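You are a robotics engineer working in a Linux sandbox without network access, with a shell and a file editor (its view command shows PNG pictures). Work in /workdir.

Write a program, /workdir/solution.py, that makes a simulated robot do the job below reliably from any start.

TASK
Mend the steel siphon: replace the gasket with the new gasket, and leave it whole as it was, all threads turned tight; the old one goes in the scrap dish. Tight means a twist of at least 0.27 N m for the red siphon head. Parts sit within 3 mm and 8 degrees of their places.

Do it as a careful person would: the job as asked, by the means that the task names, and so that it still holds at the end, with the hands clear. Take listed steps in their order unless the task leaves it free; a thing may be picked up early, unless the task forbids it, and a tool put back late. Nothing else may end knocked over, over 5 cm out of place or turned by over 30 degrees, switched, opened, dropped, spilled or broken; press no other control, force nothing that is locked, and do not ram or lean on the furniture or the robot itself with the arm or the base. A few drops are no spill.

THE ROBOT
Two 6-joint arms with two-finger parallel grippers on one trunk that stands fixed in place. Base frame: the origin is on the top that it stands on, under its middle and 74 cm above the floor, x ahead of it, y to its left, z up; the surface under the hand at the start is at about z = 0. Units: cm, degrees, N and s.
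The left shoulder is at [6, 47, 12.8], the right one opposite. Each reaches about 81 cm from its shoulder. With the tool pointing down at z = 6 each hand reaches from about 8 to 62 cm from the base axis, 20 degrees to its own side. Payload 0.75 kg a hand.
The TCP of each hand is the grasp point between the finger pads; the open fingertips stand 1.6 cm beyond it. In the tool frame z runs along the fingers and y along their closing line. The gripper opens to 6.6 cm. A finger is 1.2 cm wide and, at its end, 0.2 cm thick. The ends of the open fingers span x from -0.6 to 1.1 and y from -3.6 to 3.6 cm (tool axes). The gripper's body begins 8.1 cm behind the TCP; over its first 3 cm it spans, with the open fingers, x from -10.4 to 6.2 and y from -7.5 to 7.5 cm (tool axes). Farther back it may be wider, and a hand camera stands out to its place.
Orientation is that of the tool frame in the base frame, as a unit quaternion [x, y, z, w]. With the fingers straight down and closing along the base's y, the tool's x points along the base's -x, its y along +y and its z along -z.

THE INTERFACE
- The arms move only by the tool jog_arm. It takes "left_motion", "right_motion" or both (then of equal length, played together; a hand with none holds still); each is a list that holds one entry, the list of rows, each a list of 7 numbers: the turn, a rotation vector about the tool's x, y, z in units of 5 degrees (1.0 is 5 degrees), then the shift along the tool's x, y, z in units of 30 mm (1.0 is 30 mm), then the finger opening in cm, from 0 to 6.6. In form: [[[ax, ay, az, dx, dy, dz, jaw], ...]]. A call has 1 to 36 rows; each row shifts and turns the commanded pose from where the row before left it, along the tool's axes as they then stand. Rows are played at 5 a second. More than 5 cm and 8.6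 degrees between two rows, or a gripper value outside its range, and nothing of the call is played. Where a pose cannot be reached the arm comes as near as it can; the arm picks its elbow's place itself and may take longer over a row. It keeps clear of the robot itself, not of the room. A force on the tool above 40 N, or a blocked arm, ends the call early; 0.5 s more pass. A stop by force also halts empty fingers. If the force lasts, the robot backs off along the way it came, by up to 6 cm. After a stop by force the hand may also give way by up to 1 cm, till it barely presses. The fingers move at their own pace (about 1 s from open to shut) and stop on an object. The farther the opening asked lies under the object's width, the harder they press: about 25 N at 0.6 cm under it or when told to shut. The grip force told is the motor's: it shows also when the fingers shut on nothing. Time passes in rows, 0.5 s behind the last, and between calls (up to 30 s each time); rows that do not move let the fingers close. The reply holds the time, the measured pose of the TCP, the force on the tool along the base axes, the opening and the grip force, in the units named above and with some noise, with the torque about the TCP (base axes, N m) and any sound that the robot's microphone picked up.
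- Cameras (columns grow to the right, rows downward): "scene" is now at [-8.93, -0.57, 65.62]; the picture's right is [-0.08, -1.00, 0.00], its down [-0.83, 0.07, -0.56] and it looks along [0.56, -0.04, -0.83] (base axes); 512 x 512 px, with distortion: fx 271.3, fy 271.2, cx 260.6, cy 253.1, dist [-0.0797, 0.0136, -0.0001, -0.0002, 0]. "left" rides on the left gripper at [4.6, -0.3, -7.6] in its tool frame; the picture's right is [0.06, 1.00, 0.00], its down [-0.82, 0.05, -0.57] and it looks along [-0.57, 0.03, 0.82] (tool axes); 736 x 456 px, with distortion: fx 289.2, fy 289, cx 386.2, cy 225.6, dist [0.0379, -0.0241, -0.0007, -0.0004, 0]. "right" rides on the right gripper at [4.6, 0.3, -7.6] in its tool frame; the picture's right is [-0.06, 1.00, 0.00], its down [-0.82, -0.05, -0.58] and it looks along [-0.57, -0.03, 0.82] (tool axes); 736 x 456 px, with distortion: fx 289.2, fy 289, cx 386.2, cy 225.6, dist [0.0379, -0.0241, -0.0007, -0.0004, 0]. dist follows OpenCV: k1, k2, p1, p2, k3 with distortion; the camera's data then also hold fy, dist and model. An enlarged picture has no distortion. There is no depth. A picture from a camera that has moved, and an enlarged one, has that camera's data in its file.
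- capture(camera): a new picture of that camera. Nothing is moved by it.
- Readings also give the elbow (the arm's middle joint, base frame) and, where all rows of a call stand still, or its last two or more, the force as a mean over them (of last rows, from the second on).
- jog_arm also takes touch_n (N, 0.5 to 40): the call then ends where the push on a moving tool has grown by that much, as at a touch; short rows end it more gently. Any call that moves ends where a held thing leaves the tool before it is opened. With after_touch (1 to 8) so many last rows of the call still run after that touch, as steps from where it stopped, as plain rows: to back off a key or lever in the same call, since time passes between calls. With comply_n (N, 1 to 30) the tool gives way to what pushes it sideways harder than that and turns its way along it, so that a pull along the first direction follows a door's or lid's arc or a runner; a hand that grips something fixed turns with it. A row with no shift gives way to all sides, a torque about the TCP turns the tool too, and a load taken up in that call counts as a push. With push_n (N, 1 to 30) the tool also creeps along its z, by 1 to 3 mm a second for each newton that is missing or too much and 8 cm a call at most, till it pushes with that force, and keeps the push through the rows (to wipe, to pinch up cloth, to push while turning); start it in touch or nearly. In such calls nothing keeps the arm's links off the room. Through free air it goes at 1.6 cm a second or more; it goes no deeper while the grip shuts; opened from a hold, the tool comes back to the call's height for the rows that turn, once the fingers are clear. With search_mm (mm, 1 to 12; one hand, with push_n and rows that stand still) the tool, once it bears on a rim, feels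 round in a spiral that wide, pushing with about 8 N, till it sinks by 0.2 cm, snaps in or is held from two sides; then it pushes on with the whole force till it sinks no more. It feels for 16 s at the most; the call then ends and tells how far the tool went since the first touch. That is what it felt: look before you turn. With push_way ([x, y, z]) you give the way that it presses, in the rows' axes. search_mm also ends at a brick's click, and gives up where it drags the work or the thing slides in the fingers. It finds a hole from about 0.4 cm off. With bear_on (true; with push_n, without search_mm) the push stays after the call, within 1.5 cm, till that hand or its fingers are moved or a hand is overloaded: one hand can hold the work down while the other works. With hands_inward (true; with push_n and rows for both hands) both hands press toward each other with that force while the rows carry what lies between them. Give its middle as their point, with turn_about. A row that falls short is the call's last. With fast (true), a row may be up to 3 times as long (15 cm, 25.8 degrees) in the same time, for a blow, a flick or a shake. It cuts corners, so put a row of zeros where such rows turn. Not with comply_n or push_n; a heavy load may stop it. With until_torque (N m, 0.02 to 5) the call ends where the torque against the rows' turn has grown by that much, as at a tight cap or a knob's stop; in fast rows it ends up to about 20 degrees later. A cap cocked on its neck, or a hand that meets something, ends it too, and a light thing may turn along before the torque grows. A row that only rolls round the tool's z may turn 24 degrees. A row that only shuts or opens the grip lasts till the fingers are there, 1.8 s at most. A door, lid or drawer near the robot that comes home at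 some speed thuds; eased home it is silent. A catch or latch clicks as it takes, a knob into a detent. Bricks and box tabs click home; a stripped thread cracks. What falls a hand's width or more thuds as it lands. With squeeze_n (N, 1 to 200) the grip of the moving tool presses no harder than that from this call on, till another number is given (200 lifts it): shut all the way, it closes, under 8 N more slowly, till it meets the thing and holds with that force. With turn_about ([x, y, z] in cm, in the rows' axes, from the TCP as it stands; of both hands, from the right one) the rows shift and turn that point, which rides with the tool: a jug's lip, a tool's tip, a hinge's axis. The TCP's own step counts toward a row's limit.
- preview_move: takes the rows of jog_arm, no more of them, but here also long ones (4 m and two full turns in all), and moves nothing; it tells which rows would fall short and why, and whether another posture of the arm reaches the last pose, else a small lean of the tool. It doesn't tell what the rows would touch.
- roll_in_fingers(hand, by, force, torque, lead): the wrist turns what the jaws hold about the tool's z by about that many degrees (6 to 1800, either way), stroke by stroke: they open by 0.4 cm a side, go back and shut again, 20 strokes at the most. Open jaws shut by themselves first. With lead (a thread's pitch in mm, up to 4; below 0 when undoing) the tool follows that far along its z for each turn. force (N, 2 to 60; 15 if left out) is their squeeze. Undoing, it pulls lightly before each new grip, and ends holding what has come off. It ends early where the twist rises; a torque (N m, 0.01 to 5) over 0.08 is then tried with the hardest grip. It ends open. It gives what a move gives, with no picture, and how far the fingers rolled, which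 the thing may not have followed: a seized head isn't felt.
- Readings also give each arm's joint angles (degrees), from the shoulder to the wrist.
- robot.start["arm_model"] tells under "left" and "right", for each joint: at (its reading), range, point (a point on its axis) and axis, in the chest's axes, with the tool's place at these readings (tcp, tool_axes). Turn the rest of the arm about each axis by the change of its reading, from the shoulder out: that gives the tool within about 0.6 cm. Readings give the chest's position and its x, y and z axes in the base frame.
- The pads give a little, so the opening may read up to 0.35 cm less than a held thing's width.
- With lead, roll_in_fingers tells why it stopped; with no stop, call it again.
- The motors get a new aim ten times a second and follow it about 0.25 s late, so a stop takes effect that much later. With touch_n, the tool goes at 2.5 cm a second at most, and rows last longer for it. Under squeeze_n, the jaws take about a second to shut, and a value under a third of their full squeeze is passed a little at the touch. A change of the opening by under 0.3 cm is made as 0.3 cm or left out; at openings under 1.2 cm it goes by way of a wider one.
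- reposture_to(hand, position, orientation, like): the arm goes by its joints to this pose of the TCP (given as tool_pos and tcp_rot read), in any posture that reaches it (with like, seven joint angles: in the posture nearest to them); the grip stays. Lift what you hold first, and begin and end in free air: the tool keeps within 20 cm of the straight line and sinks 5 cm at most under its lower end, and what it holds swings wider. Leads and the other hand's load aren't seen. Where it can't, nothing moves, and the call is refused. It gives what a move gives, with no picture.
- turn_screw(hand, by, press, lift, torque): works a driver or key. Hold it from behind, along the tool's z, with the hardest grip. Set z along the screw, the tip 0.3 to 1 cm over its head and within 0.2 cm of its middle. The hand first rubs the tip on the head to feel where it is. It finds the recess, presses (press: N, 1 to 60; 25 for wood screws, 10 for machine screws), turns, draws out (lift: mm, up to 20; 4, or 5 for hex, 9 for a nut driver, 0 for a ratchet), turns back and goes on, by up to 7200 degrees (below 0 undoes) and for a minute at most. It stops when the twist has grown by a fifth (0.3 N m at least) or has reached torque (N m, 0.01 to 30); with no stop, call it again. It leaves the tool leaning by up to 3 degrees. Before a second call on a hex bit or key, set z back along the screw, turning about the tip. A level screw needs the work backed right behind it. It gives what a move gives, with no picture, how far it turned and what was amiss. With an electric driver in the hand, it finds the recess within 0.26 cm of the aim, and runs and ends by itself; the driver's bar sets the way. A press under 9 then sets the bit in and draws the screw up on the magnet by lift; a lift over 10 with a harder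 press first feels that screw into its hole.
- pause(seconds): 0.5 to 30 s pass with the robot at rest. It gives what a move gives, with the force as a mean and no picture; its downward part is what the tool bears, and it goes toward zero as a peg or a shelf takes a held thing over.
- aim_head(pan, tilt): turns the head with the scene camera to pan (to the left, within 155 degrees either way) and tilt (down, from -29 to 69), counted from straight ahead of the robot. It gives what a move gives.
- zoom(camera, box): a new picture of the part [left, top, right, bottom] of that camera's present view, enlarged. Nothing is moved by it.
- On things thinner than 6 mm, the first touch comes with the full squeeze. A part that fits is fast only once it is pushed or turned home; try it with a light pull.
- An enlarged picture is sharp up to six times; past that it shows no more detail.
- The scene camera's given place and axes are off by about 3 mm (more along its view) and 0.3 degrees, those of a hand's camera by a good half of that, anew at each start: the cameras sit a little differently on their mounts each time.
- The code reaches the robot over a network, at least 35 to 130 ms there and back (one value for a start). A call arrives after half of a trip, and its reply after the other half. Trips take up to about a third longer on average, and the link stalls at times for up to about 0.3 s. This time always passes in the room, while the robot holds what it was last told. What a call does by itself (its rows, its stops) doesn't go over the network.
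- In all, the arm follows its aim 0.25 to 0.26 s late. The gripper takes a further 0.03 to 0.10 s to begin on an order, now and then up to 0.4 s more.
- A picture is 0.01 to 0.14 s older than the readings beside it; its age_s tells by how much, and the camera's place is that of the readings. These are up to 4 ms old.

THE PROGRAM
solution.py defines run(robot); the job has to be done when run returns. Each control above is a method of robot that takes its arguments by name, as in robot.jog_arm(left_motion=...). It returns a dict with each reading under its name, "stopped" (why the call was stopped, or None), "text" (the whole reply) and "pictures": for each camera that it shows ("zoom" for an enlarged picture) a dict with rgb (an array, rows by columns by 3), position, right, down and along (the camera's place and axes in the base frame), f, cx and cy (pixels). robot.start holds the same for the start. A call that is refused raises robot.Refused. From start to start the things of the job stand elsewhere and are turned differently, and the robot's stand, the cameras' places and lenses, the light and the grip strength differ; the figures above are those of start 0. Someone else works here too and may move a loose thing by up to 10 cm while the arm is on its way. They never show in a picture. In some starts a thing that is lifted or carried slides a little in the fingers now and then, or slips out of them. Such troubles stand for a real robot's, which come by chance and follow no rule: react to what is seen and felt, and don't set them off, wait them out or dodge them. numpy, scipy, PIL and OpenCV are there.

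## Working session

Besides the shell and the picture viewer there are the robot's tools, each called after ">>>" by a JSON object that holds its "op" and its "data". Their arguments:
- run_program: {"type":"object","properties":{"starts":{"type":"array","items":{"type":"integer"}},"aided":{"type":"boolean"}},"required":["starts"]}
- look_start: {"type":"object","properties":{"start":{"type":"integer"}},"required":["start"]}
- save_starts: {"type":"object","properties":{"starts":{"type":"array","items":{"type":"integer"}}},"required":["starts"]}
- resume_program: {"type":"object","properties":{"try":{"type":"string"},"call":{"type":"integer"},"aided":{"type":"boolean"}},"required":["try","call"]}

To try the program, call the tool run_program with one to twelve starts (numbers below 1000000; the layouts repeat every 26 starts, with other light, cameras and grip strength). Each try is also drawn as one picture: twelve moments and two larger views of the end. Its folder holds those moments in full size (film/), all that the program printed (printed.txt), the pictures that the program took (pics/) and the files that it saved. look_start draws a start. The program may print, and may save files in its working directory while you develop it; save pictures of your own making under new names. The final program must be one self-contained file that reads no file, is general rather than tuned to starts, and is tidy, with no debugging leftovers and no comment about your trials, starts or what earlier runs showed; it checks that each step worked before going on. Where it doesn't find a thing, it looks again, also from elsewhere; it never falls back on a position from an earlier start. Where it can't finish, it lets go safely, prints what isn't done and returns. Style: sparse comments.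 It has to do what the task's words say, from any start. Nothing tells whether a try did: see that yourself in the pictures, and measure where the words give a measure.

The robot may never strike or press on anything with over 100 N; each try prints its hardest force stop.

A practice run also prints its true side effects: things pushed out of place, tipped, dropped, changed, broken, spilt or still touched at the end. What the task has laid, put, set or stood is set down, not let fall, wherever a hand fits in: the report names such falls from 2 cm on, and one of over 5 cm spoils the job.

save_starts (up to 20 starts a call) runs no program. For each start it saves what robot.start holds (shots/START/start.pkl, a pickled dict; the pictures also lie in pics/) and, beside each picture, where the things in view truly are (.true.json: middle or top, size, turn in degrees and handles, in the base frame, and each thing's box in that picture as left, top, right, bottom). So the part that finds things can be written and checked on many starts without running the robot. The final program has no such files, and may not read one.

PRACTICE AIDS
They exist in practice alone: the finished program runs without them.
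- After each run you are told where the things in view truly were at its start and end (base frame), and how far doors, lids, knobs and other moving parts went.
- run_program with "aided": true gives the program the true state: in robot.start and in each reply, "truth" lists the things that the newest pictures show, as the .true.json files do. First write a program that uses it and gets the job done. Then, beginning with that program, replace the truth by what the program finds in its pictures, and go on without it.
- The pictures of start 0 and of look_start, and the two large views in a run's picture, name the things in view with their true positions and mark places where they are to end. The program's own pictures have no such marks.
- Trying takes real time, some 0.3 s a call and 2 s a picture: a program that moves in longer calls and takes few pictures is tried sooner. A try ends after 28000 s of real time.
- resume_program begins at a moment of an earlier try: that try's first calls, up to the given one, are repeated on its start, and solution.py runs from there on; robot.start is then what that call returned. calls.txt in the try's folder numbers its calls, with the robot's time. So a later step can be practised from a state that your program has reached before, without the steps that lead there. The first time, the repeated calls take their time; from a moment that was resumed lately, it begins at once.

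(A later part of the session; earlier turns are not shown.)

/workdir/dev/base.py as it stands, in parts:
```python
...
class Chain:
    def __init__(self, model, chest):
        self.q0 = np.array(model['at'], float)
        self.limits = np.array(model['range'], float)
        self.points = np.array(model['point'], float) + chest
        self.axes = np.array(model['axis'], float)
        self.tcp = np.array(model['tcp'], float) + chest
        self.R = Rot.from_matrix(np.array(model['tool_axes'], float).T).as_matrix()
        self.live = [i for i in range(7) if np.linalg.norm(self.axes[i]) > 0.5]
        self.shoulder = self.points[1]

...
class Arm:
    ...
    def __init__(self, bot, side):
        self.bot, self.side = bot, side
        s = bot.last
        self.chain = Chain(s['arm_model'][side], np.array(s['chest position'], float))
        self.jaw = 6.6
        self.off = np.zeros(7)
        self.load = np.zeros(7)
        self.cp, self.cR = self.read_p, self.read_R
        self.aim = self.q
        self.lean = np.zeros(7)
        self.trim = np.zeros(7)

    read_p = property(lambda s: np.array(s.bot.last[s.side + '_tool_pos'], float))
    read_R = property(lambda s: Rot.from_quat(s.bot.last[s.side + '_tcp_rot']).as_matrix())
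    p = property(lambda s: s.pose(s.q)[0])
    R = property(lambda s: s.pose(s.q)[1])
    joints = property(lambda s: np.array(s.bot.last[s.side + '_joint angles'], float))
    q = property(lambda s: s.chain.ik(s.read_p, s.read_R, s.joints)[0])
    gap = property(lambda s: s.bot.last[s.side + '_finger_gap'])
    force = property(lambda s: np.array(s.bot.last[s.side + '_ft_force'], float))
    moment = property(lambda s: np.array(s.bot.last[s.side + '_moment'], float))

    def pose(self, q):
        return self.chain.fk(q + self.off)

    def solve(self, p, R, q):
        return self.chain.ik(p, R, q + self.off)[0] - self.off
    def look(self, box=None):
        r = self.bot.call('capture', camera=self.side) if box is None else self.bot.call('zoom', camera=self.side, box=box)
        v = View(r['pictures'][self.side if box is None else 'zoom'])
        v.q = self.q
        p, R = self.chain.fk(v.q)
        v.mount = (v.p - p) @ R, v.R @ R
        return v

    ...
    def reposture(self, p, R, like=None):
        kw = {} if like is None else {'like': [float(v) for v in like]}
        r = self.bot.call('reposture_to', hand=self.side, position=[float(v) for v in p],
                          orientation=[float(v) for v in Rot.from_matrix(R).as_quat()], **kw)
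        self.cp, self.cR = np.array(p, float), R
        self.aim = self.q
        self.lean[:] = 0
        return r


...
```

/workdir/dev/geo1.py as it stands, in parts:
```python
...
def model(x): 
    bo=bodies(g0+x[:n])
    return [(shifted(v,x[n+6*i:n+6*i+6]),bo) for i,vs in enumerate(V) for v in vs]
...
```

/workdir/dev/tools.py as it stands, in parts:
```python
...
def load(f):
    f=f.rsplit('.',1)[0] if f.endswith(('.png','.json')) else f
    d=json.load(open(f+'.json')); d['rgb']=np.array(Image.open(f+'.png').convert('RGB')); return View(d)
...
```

View /tmp/m.png

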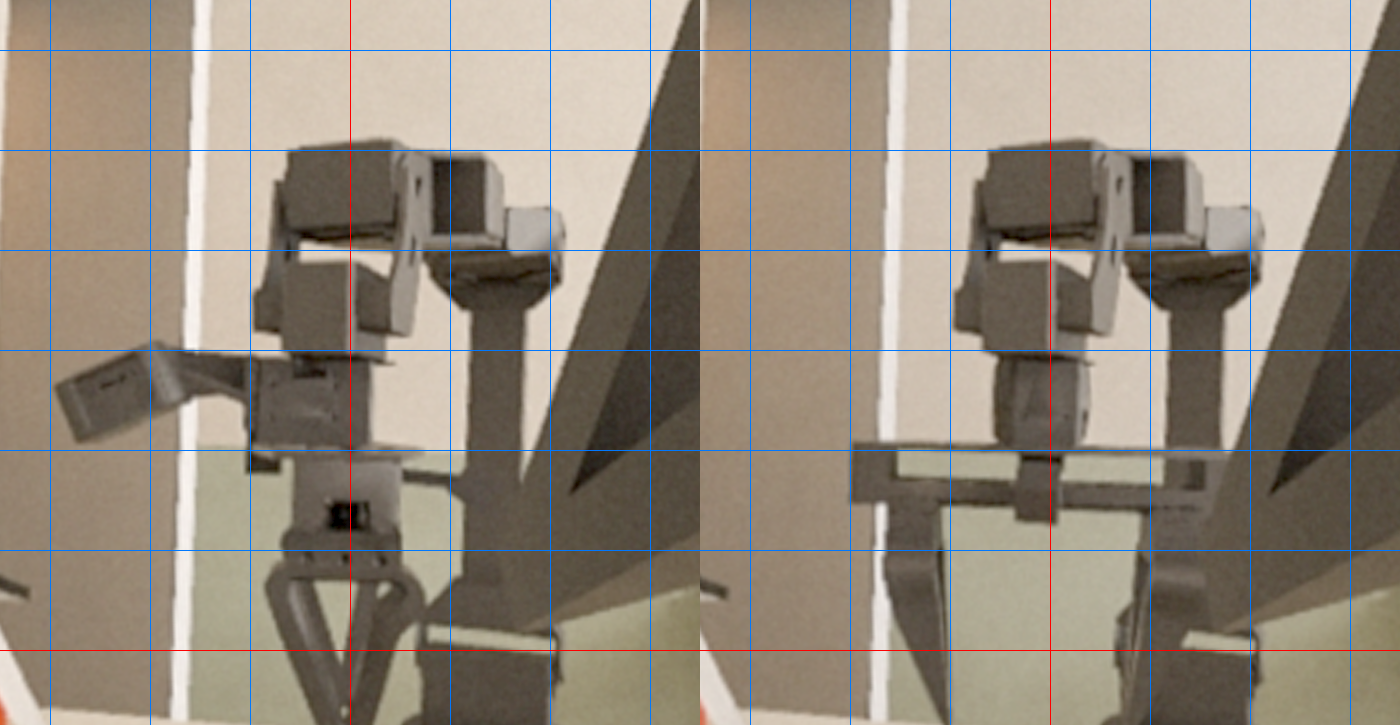

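```bash
cd /workdir; mkdir -p src
cat > src/a_arm.py <<'E'
"""Replaces the gasket of a soda siphon.

The left hand unscrews the head and changes the gaskets while the right hand holds the dip tube with its valve and
spring. The motors' readings are some degrees off, so every grasp and fit is measured in pictures first.
"""
import cv2
import numpy as np
from scipy.spatial import ConvexHull
from scipy.spatial.transform import Rotation

UP = np.array([0.0, 0.0, 1.0])
FLAT = np.array([1.0, 1.0, 0.0])
EYE = np.eye(3)
OPEN = 6.6
STIFFNESS = np.array([0.75, 3.5, 3.0, 0.7, 0.65, 0.4])  # N m per degree of each joint


class Miss(Exception):
    """A step did not work."""


class Slipped(Miss):
    """A carried thing has left the fingers."""


def norm(v):
    return float(np.linalg.norm(v))


def unit(v):
    return np.asarray(v, float) / norm(v)


def wrap(angle, period=360):
    return (angle + period / 2) % period - period / 2


def turn(degrees):
    return cv2.Rodrigues(np.radians(np.asarray(degrees, float)))[0]


def turn_of(R):
    return np.degrees(Rotation.from_matrix(R).as_rotvec())


def heading(v):
    return float(np.degrees(np.arctan2(v[1], v[0])))


def toward(azimuth):
    return turn(UP * azimuth)[:, 0]


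def tool_axes(azimuth, pitch=90, roll=0):
    """Fingers toward `azimuth` and `pitch` below level; with no roll the camera is underneath or behind."""
    return turn(UP * azimuth) @ turn([0, 90 + pitch, 0]) @ turn(UP * roll)


class Chain:
    """The kinematics of an arm's six joints."""

    def __init__(self, model, chest):
        self.live = [i for i, axis in enumerate(model['axis']) if norm(axis) > 0.5]
        self.home, self.limits, points, axes = (np.array(model[k], float)[self.live] for k in ('at', 'range', 'point', 'axis'))
        self.points = points + chest
        self.axes = axes / np.linalg.norm(axes, axis=1, keepdims=True)
        self.tcp = np.array(model['tcp'], float) + chest
        self.R = Rotation.from_matrix(np.array(model['tool_axes'], float).T).as_matrix()
        self.shoulder = self.points[1]
        self.upper, self.fore = norm(self.points[2] - self.points[1]), norm(self.points[4] - self.points[2])
        self.hand = norm(self.tcp - self.points[4])

    def links(self, q):
        """The tool's pose, and a point and the direction of each joint's axis."""
        R, t, points, axes = EYE, np.zeros(3), [], []
        for point, axis, angle in zip(self.points, self.axes, q - self.home):
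            points.append(R @ point + t)
            axes.append(R @ axis)
            R = R @ turn(axis * angle)
            t = points[-1] - R @ point
        return R @ self.tcp + t, R @ self.R, np.array(points), np.array(axes)

    def pose(self, q):
        return self.links(q)[:2]

    def solve(self, p, R, q):
        q = np.array(q, float)
        for _ in range(60):
            at, axes_now, points, axes = self.links(q)
            error = np.r_[p - at, 20 * np.radians(turn_of(R @ axes_now.T))]
            if norm(error) < 0.005:
                break
            J = np.vstack([np.cross(axes, at - points).T, 20 * axes.T])
            step = np.degrees(np.linalg.solve(J.T @ J + 0.5 * np.eye(6), J.T @ error))
            q = np.clip(q + step * min(1.0, 20 / max(np.abs(step).max(), 1e-9)), *self.limits.T)
        return q

    def posture(self, p, R, wrist=(0, 70)):
        """Joint angles for a pose, with the forearm's roll and the wrist's bend near `wrist`; None if out of reach."""
        q = np.array([heading(p - self.shoulder) * np.sign(self.axes[0, 2]), 0, 100, *wrist, 0])
        _, axes_now, _, axes = self.links(q)
        q[5] = np.clip(heading(axes_now.T @ R[:, 0]) * np.sign(axes[5] @ axes_now[:, 2]), -170, 170)
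        q = self.solve(p, R, q)
        at, axes_now = self.pose(q)
        room = min((q - self.limits[:, 0]).min(), (self.limits[:, 1] - q).min())
        return q if norm(at - p) + norm(turn_of(R @ axes_now.T)) < 0.2 and room > 5 else None


class Link:
    """Calls the robot and keeps its newest readings."""

    def __init__(self, robot):
        self.robot, self.state = robot, dict(robot.start)

    def call(self, control, **arguments):
        try:
            reply = getattr(self.robot, control)(**arguments)
        except self.robot.Refused as refusal:
            raise Miss(f'{control} was refused: {refusal}') from refusal
        self.state.update(reply)
        return reply

    def picture(self, camera, box=None):
        if box is None:
            return View(self.call('capture', camera=camera)['pictures'][camera])
        return View(self.call('zoom', camera=camera, box=box)['pictures']['zoom'])


class Arm:
    """Moves one arm in true poses, making up for reading errors, sag and joint friction."""

    def __init__(self, link, side):
        self.link, self.side = link, side
        self.chain = Chain(link.state['arm_model'][side], np.array(link.state['chest position'], float))
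        self.offsets, self.load, self.way, self.trim = np.zeros((4, 6))
        self.jaw = OPEN
        self.held = None
        self.command = self.reading()
        self.aim = self.q
        self.camera = View(link.state['pictures'][side]).seen_from(*self.command)

    def told(self, name):
        return np.array(self.link.state[f'{self.side}_{name}'], float)

    def reading(self):
        return self.told('tool_pos'), Rotation.from_quat(self.told('tcp_rot')).as_matrix()

    @property
    def q(self):
        return self.chain.solve(*self.reading(), self.told('joint angles')[self.chain.live])

    @property
    def gap(self):
        return float(self.told('finger_gap'))

    @property
    def at(self):
        return self.pose(self.q)[0]

    @property
    def goal(self):
        return self.pose(self.aim)

    def pose(self, q):
        return self.chain.pose(q + self.offsets)

    def azimuth(self, p):
        return heading(p - self.chain.shoulder)

    def leaned(self, p, R):
        """R, leaning outward just enough for the arm to reach p."""
        chain = self.chain
        axis = unit(np.cross(p - chain.shoulder, UP))
        for angle in np.arange(0, 45, 0.5):
            tilted = turn(axis * angle) @ R
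            if norm(p - chain.hand * tilted[:, 2] - chain.shoulder) < chain.upper + chain.fore - 1.2:
                break
        return tilted

    def lead(self, q):
        """How far the command has to lie beyond q."""
        p, _, points, axes = self.chain.links(q)
        sag = np.zeros(6)
        sag[1:3] = 0.0205 * np.cross(0.75 * points[4] + 0.25 * p - points[1:3], UP) @ axes[1]
        sag[3:5] = 0.011 * axes[3:5] @ np.cross(p - points[4], UP)
        friction = np.array([0.2, 0.15 + 0.5 * abs(sag[1]), 0.4, 0.2, 0.07, 0.12])
        return sag + friction * self.way + self.trim + self.load

    def play(self, poses, **options):
        rows = []
        for p, R in poses:
            p0, R0 = self.command
            w = turn_of(R0.T @ R)
            n = int(max(norm(p - p0) / 4.5, norm(w) / 8.2)) + 1
            for k in range(n):
                shift = (p - p0) @ R0 @ turn(w * k / n)
                rows.append([*map(float, w / n / 5), *map(float, shift / n / 3), float(self.jaw)])
            self.command = p, R
        for k in range(0, len(rows), 36):
            reply = self.link.call('jog_arm', **{f'{self.side}_motion': [rows[k:k + 36]]}, **options)
            trouble = reply['stopped'] or ('out of reach' in reply['text'] and 'it could not reach its aim')
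            if trouble:
                self.aim, self.command = self.q, self.reading()
                self.load[:] = 0
            if self.held and self.gap < self.held.width - 1.2:
                name, self.held = self.held.name, None
                raise Slipped(f'the {name} slipped out of the {self.side} hand')
            if trouble:
                raise Miss(f'the {self.side} arm stopped: {trouble}')

    def follow(self, path, start=None):
        last, poses = self.aim if start is None else start, []
        for q in path:
            self.way = np.clip(self.way + (q - last) / 0.06, -1, 1)
            poses.append(self.chain.pose(q + self.lead(q)))
            last = q
        self.aim = last
        self.play(poses)

    @staticmethod
    def eased(seconds):
        u = np.linspace(0, 1, int(seconds * 6.25) + 2)[1:]
        return u - 0.25 * np.sin(2 * np.pi * u) / (2 * np.pi)

    def line(self, p, R=None, speed=10.0, rest=0):
        p0, R0 = self.goal
        w = np.zeros(3) if R is None else turn_of(R @ R0.T)
        q, path = self.aim + self.offsets, []
        for s in self.eased(max(norm(p - p0) / speed, norm(w) / 35)):
            q = self.chain.solve(p0 + s * (p - p0), turn(s * w) @ R0, q)
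            path.append(q - self.offsets)
        self.follow(path + path[-1:] * rest)

    def step(self, shift, speed=10.0, rest=0):
        self.line(self.goal[0] + shift, speed=speed, rest=rest)

    def swing(self, q, speed=35.0):
        """Goes by the joints to the readings q."""
        self.follow([self.aim + s * (q - self.aim) for s in self.eased(np.abs(q - self.aim).max() / speed)])

    def roll(self, degrees):
        """Turns the tool by its last joint, anticlockwise as seen from behind it."""
        _, R, _, axes = self.chain.links(self.aim)
        self.swing(self.aim - np.eye(6)[5] * degrees * np.sign(axes[5] @ R[:, 2]))

    def settle(self, tolerance=0.05):
        p, R = self.goal
        for _ in range(4):
            q = self.q
            at, axes = self.pose(q)
            if norm(p - at) < tolerance and norm(turn_of(R @ axes.T)) < 8 * tolerance:
                break
            error = self.aim - q
            short = (np.abs(self.way) > 0.9) & (error * self.way > 0)
            self.trim = np.clip(0.9 * self.trim + 0.3 * error * short, -1, 1)
            self.follow([self.aim], start=q)

    def reposture(self, q):
        """Goes to the readings q in one move of the robot's own, which also sets its commanded pose anew."""
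        self.way, self.trim, self.load = np.zeros((3, 6))
        p, R = self.chain.pose(q + self.lead(q))
        like = np.zeros(7)
        like[self.chain.live] = q
        self.link.call('reposture_to', hand=self.side, position=p.tolist(),
                       orientation=Rotation.from_matrix(R).as_quat().tolist(), like=like.tolist())
        self.command, self.aim = (p, R), q
        if np.abs(self.q - q).max() > 15:
            self.aim = self.q
            raise Miss(f'the {self.side} arm did not reach its posture')

    def grip(self, jaw, squeeze=200):
        self.jaw = jaw
        self.play([self.command] * 2, squeeze_n=squeeze)

    def release(self, jaw=OPEN):
        self.held = None
        self.grip(jaw)

    def press(self, newtons):
        """Leans on the joints so that the tool pushes down with that force where it stands."""
        p, _, points, axes = self.chain.links(self.aim)
        self.load = np.cross(axes, p - points) @ (-UP * newtons) / 100 / STIFFNESS
        self.follow([self.aim] * 2)

    def lag(self):
        return self.at[2] - self.goal[0][2]

    def lower(self, most):
        """Sinks in small steps until the tool is held up; tells whether it was, within `most`."""
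        for _ in range(int(most / 0.2) + 1):
            self.step(-0.2 * UP, speed=2)
            if self.lag() > 0.3:
                self.step(UP * (self.lag() - 0.1), speed=2)
                return True
        return False

    def look(self, box=None):
        """A picture of the hand's camera, placed in the tool's frame."""
        view = self.link.picture(self.side, box).moved(self.camera.p, self.camera.R)
        view.q, view.cover = self.q, (view.moved(view.p, view.R), fingers(self.gap, FINGER_BULK))
        return view

    def placed(self, view, change=0.0):
        return view.carried(*self.pose(view.q + change))

    def calibrate_camera(self):
        """Finds how the camera sits on its mount from where it sees the fingertips."""
        view = self.link.picture(self.side).seen_from(*self.reading())
        tips = fingers(self.gap, FINGER_TIP) + fingers(self.gap, FINGER_ROOT)
        x, share = fit(lambda x: [(view.shifted(x), tips)], [0.2] * 6, (24, 12, 6, 3))
        if share < 0.6:
            raise Miss(f'the {self.side} camera does not show its fingertips clearly')
        self.camera = view.shifted(x)
E
cat > src/b_vis.py <<'E'


# Weights of red, green and blue that make each material bright; at a border the earlier material is sought.
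TINTS = {'brass': (0.5, 2.0, -2.5), 'white': (0, 0, 2.0), 'red': (1.5, -1.5, 0), 'black': (-0.5, -0.5, -0.5),
         'wood': (2.5, 0, -2.5), 'grey': (-0.6, -0.6, -0.6), 'blue': (-1.5, 0, 1.5), 'light': (0.33, 0.34, 0.33)}


class View:
    """A picture with its camera; the rows of R are right, down and along."""

    def __init__(self, picture):
        self.rgb = np.asarray(picture['rgb'])[..., :3]
        self.p = np.array(picture['position'], float)
        self.R = Rotation.from_matrix(np.array([picture[k] for k in ('right', 'down', 'along')], float)).as_matrix()
        self.f = np.array([picture['f'], picture.get('fy', picture['f'])], float)
        self.c = np.array([picture['cx'], picture['cy']], float)
        self.dist = np.array(picture.get('dist', np.zeros(5)), float)
        self.size = np.array(self.rgb.shape[1::-1])
        self.smooth = cv2.GaussianBlur(self.rgb.astype(np.float32), (0, 0), 0.8)
        few = self.smooth[::4, ::4].reshape(-1, 3)
        self.level = max(float(np.percentile(few.max(1), 85)), 40.0)
        self.table = np.median(few[few.max(1) > 0.7 * few.max(1).mean()], axis=0) + 1
        self.channels, self.cover, self.q = {}, None, None

    def moved(self, p, R):
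        view = object.__new__(View)
        view.__dict__.update(self.__dict__, p=p, R=R)
        return view

    def shifted(self, x):
        return self.moved(self.p + x[:3], self.R @ turn(x[3:6]).T)

    def seen_from(self, p, R):
        return self.moved((self.p - p) @ R, self.R @ R)

    def carried(self, p, R):
        return self.moved(p + R @ self.p, self.R @ R.T)

    def project(self, points):
        c = (np.asarray(points, float) - self.p) @ self.R.T
        z = np.maximum(c[..., 2], 1e-3)
        x, y = c[..., 0] / z, c[..., 1] / z
        k1, k2, p1, p2, k3 = self.dist
        r2 = np.minimum(x * x + y * y, 3.0)
        g = 1 + r2 * (k1 + r2 * (k2 + r2 * k3))
        u = x * g + 2 * p1 * x * y + p2 * (r2 + 2 * x * x)
        v = y * g + p1 * (r2 + 2 * y * y) + 2 * p2 * x * y
        return np.stack([u, v], -1) * self.f + self.c

    def rays(self, uv):
        K = np.array([[self.f[0], 0, self.c[0]], [0, self.f[1], self.c[1]], [0, 0, 1]])
        flat = cv2.undistortPoints(np.asarray(uv, float).reshape(-1, 1, 2), K, self.dist).reshape(-1, 2)
        d = np.column_stack([flat, np.ones(len(flat))]) @ self.R
        return d / np.linalg.norm(d, axis=1, keepdims=True)

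    def box(self, point, radius):
        """The part of the picture to enlarge for a look at what lies within `radius` of a point."""
        half = self.size * np.clip(radius * self.f[1] / norm(point - self.p) / self.size[1], 1 / 12, 0.5)
        middle = np.clip(self.project(point), half, self.size - half)
        return [int(round(c)) for c in (*(middle - half), *(middle + half))]

    def channel(self, stuff):
        if stuff not in self.channels:
            self.channels[stuff] = self.smooth @ np.array(TINTS[stuff], np.float32) / self.level
        return self.channels[stuff]

    def sample(self, stuff, uv):
        flat = np.asarray(uv, np.float32).reshape(-1, uv.shape[-2], 2)
        values = cv2.remap(self.channel(stuff), flat[..., 0], flat[..., 1], cv2.INTER_LINEAR, borderMode=cv2.BORDER_REPLICATE)
        return values.reshape(uv.shape[:-1])

    def shows(self, uv):
        """Which pixels lie in the picture and are not covered by the camera's own fingers."""
        inside = np.all((uv >= 3) & (uv <= self.size - 4), axis=-1)
        if self.cover and inside.any():
            inside[inside] = stuff_at(*self.cover, uv[inside])[0] == ''
        return inside

    def mask(self, stuff):
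        r, g, b = np.moveaxis(self.smooth / self.table, 2, 0)
        return {'red': (g < 0.52 * r) & (r > 0.2),
                'blue': (b > 1.9 * r) & (b > 0.25),
                'wood': (b < 0.78 * r) & (g > 0.6 * r) & (g < 0.93 * r) & (r > 0.35),
                'grey': (g > 0.25) & (g < 0.72) & (abs(r - g) < 0.15 * g) & (b > 0.9 * g) & (b < 1.4 * g)}[stuff]

    def blobs(self, stuff, height, least, most):
        """The middles of the patches of a colour whose area (in square cm) fits a thing at that height."""
        mask = cv2.morphologyEx(self.mask(stuff).astype(np.uint8), cv2.MORPH_OPEN, np.ones((3, 3), np.uint8))
        _, _, stats, middles = cv2.connectedComponentsWithStats(mask)
        found = []
        for pixels, d in zip(stats[1:, 4], self.rays(middles)[1:]):
            far = (height - self.p[2]) / min(d[2], -1e-6)
            if 0 < far < 130 and least < pixels * (d @ self.R[2]) ** 3 * far ** 2 / self.f.prod() < most:
                found.append(self.p + far * d)
        return found


class Lathe:
    """A turned shape: (radius, height, material of the piece that starts there), bottom to top."""

    def __init__(self, *profile):
        self.rz = np.array([p[:2] for p in profile], float)
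        self.stuff = [p[2] for p in profile[:-1]]
        self.middle = UP * self.rz[:, 1].mean()

    def points(self, s):
        i = s[:, 0].astype(int)
        r, z = (self.rz[i] + s[:, 1:2] * (self.rz[i + 1] - self.rz[i])).T
        return np.column_stack([r * np.cos(s[:, 2]), r * np.sin(s[:, 2]), z])

    def borders(self, eye, step):
        """Places (piece, fraction, angle) on rims and flanks, and a neighbour of each along its line."""
        places, beside = [], []
        distance, bearing = max(np.hypot(*eye[:2]), 1e-6), np.arctan2(eye[1], eye[0])
        for i, ((r0, z0), (r1, z1)) in enumerate(zip(self.rz, self.rz[1:])):
            if r0 > 0:
                a = np.linspace(0, 2 * np.pi, int(np.clip(2 * np.pi * r0 / step, 16, 90)), endpoint=False)
                places.append(np.column_stack([0 * a + i, 0 * a, a]))
                beside.append(places[-1] + [0, 0, 0.01])
            cosine = (r0 - (r1 - r0) / (z1 - z0) * (z0 - eye[2])) / distance if z1 != z0 else 1
            if abs(cosine) < 1:
                n = int(np.clip(np.hypot(r1 - r0, z1 - z0) / step, 1, 40))
                t = (np.arange(n) + 0.5) / n
                for side in (-1, 1):
                    places.append(np.column_stack([0 * t + i, t, 0 * t + bearing + side * np.arccos(cosine)]))
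                    beside.append(places[-1] + [0, 0.01, 0])
        return np.vstack(places), np.vstack(beside)

    def cast(self, o, d):
        """The distance to the first hit of each ray, and the piece that it hits."""
        best, piece = np.full(len(d), np.inf), np.zeros(len(d), int)
        with np.errstate(all='ignore'):
            for i, ((r0, z0), (r1, z1)) in enumerate(zip(self.rz, self.rz[1:])):
                if z1 == z0:
                    t = (z0 - o[2]) / d[:, 2]
                    r = np.hypot(o[0] + t * d[:, 0], o[1] + t * d[:, 1])
                    hits = [(t, (r - r0) * (r - r1) <= 0)]
                else:
                    k = (r1 - r0) / (z1 - z0)
                    r = r0 + k * (o[2] - z0)
                    a = d[:, 0] ** 2 + d[:, 1] ** 2 - (k * d[:, 2]) ** 2
                    b = d[:, :2] @ o[:2] - k * r * d[:, 2]
                    root = np.sqrt(b * b - a * (o[:2] @ o[:2] - r * r))
                    hits = [(t, (o[2] + t * d[:, 2] - z0) * (o[2] + t * d[:, 2] - z1) <= 0)
                            for t in ((-b - root) / a, (-b + root) / a)]
                for t, within in hits:
                    nearer = within & (t > 0) & (t < best)
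                    best[nearer], piece[nearer] = t[nearer], i
        return best, piece


class Hull:
    """A convex shape of one material around the corners of some blocks (xs, ys, zs)."""

    def __init__(self, stuff, *blocks):
        self.corners = np.array([(x, y, z) for xs, ys, zs in blocks for x in xs for y in ys for z in zs], float)
        self.stuff, self.hull, self.middle = [stuff], ConvexHull(self.corners), self.corners.mean(0)

    def points(self, s):
        a, b = self.corners[s[:, 0].astype(int)], self.corners[s[:, 2].astype(int)]
        return a + s[:, 1:2] * (b - a)

    def borders(self, eye, step):
        """Places (corner, fraction, corner) on the silhouette, and a neighbour of each along its line."""
        facing = self.hull.equations @ np.append(eye, 1) > 0
        places = []
        for i, k in zip(*np.nonzero(facing[:, None] & ~facing[self.hull.neighbors])):
            a, b = np.delete(self.hull.simplices[i], k)
            n = int(np.clip(norm(self.corners[a] - self.corners[b]) / step, 1, 20))
            places += [(a, t, b) for t in (np.arange(n) + 0.5) / n]
        places = np.array(places).reshape(-1, 3)
        return places, places + [0, 0.01, 0]

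    def cast(self, o, d):
        slope = d @ self.hull.equations[:, :3].T
        with np.errstate(all='ignore'):
            t = -(self.hull.equations @ np.append(o, 1)) / slope
        near, far = np.where(slope < 0, t, -np.inf).max(1), np.where(slope >= 0, t, np.inf).min(1)
        return np.where((near > 0) & (near <= far), near, np.inf), np.zeros(len(d), int)


def stuff_at(view, bodies, uv):
    """The material that each pixel should show, and how far off it is. A body is (shape, place, axes)."""
    d = view.rays(uv)
    stuff, best = np.full(len(d), '', object), np.full(len(d), np.inf)
    for shape, p, axes in bodies:
        back = np.linalg.inv(axes)
        t, piece = shape.cast(back @ (view.p - p), d @ back.T)
        nearer = t < best
        stuff[nearer], best[nearer] = np.array(shape.stuff, object)[piece[nearer]], t[nearer]
    return stuff, best


class Outline:
    """The borders between materials that a view should show of some bodies, and where it does show them."""

    def __init__(self, view, bodies):
        found = []
        for k, (shape, p, axes) in enumerate(bodies):
            eye = np.linalg.solve(axes, view.p - p)
            places, beside = shape.borders(eye, 7 * norm(eye - shape.middle) / view.f[0])
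            local = shape.points(places)
            world = local @ axes.T + p
            uv = view.project(world)
            keep = view.shows(uv) & ((world - view.p) @ view.R[2] > 1)
            if not keep.any():
                continue
            local, world, uv = local[keep], world[keep], uv[keep]
            n = (view.project(shape.points(beside[keep]) @ axes.T + p) - uv)[:, ::-1] * [1, -1]
            n /= np.linalg.norm(n, axis=1, keepdims=True) + 1e-12
            (a, far_a), (b, far_b) = stuff_at(view, bodies, uv - 0.25 * n), stuff_at(view, bodies, uv + 0.25 * n)
            in_front = np.minimum(far_a, far_b) > np.linalg.norm(world - view.p, axis=1) - 0.6
            for i in np.nonzero((a != b) & (a != 'vague') & (b != 'vague') & in_front)[0]:
                stuff = next((s for s in TINTS if s in (a[i], b[i])), None)
                if stuff:
                    found.append((k, local[i], uv[i], n[i] if a[i] == stuff else -n[i], stuff, '' in (a[i], b[i])))
        self.view, self.wanted = view, len(found)
        columns = zip(*found) if found else [(), np.zeros((0, 3)), np.zeros((0, 2)), np.zeros((0, 2)), (), ()]
        self.body, self.local, self.uv, self.normal, self.stuff, self.outer = map(np.array, columns)

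    def keep(self, which):
        for name in ('body', 'local', 'uv', 'normal', 'stuff', 'outer'):
            setattr(self, name, getattr(self, name)[which])
        return self

    def brightness(self, uv):
        """Samples each border's own channel at its row of pixels."""
        values = np.zeros(uv.shape[:2])
        for stuff in set(self.stuff):
            values[self.stuff == stuff] = self.view.sample(stuff, uv[self.stuff == stuff])
        return values

    def best_shift(self, reach):
        """The shift in the picture that lays the whole outline on the strongest edges."""
        step = max(reach / 20, 1.0)
        shifts = np.mgrid[-20:21, -20:21].reshape(2, -1).T * step
        uv, across = self.uv[:, None] + shifts, (1.5 + step) * self.normal[:, None]
        drop = np.clip(self.brightness(uv - across) - self.brightness(uv + across), -0.1, 0.3).sum(0)
        return shifts[np.argmax(drop * (1 - 0.15 * (shifts ** 2).sum(1) / (20 * step) ** 2))]

    def seek(self, reach):
        """Moves each border to the nearest strong edge across it, and drops those that have none."""
        if not self.wanted:
            return self
        t = np.arange(-reach - 2, reach + 2.01, 0.5)
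        lines = self.uv[:, None] + t[:, None] * self.normal[:, None]
        along = self.normal[:, None, ::-1] * [1, -1]
        level = sum(self.brightness(lines + k * along) for k in (-1.5, 0, 1.5)) / 3
        drop, t = level[:, :-4] - level[:, 4:], t[3:-3]
        peak = (drop[:, 1:-1] >= drop[:, :-2]) & (drop[:, 1:-1] >= drop[:, 2:])
        j = np.argmax(np.where(peak, np.minimum(drop[:, 1:-1], 0.3), 0) * np.exp(-0.5 * (t / reach) ** 2), axis=1)
        i = np.arange(len(j))
        before, top, after = drop[i, j], drop[i, j + 1], drop[i, j + 2]
        fine = 0.25 * np.clip((before - after) / np.minimum(before - 2 * top + after, -1e-6), -1, 1)
        self.uv = self.uv + self.normal * (t[j] + fine)[:, None]
        behind_robot = self.outer & (self.stuff != 'black') & (self.view.sample('light', self.uv + 2.5 * self.normal) < 0.25)
        self.wanted -= int(behind_robot.sum())
        return self.keep((top > 0.06) & peak[i, j] & ~behind_robot & self.view.shows(self.uv))

    def world(self, bodies):
        points = np.zeros_like(self.local)
        for k, (_, p, axes) in enumerate(bodies):
            points[self.body == k] = self.local[self.body == k] @ axes.T + p
        return points

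    def errors(self, view, bodies):
        return ((view.project(self.world(bodies)) - self.uv) * self.normal).sum(1)


def likeliest(errors, x, spread, scale, rounds=4):
    """Robust least squares; `spread` is how far each number is expected to lie from zero."""
    free = np.nonzero(spread)[0]
    x = x.copy()
    for _ in range(rounds):
        r = errors(x)
        J = np.column_stack([(errors(x + d) - r) / 1e-3 for d in 1e-3 * np.diag(spread)[free]])
        w = 0.3 / (scale ** 2 + r ** 2)
        x[free] -= spread[free] * np.linalg.solve(J.T @ (w[:, None] * J) + np.eye(len(free)), J.T @ (w * r) + x[free] / spread[free])
    return x


def rough_fit(model, spread, groups, reach):
    """A first x, from sliding each group of bodies over each picture by up to `reach` cm."""
    x, marks = np.zeros(len(spread)), []
    for k, (view, bodies) in enumerate(model(x)):
        for group in groups:
            outline = Outline(view, bodies)
            if len(outline.keep(np.isin(outline.body, group)).uv) > 12:
                middle = outline.world(bodies).mean(0)
                shift = outline.best_shift(reach * view.f[0] / norm(middle - view.p))
                marks.append((k, outline, view.project(middle) + shift))

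    def errors(x):
        scenes = model(x)
        return np.concatenate([scenes[k][0].project(o.world(scenes[k][1]).mean(0)) - uv for k, o, uv in marks])

    return likeliest(errors, x, np.asarray(spread, float), 2.0, rounds=8) if marks else x


def fit(model, spread, reaches=(12, 8, 5, 3), x=None):
    """Fits x so that the outlines of model(x) = [(view, bodies), ...] lie on the pictures' edges.

    Gives x and the share of the outlines that agrees.
    """
    spread = np.asarray(spread, float)
    x = np.zeros(len(spread)) if x is None else x
    outlines = []

    def errors(x):
        return np.concatenate([o.errors(*scene) for o, scene in zip(outlines, model(x))])

    for reach in reaches:
        outlines = [Outline(*scene).seek(reach) for scene in model(x)]
        if sum(len(o.uv) for o in outlines) < 8:
            return x, 0.0
        x = likeliest(errors, x, spread, max(0.5, reach / 6))
    return x, float((np.abs(errors(x)) < 1.5).sum() / sum(o.wanted for o in outlines))
E
```

```text
(no output)
```

```bash
cd /workdir && ls && ls src dev
```

```text
__pycache__
build.sh
dev
last.sh
mont.py
pics
runs
shots
solution.py
src
start0
dev:
base.py
e1.py
e2.py
e3.py
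e4.py
e5.py
e6.py
e7.py
e8.py
e9.py
geo1.py
harness.py
shapes.py
tools.py
vis.py
vis_old.py

src:
a_arm.py
b_vis.py
```

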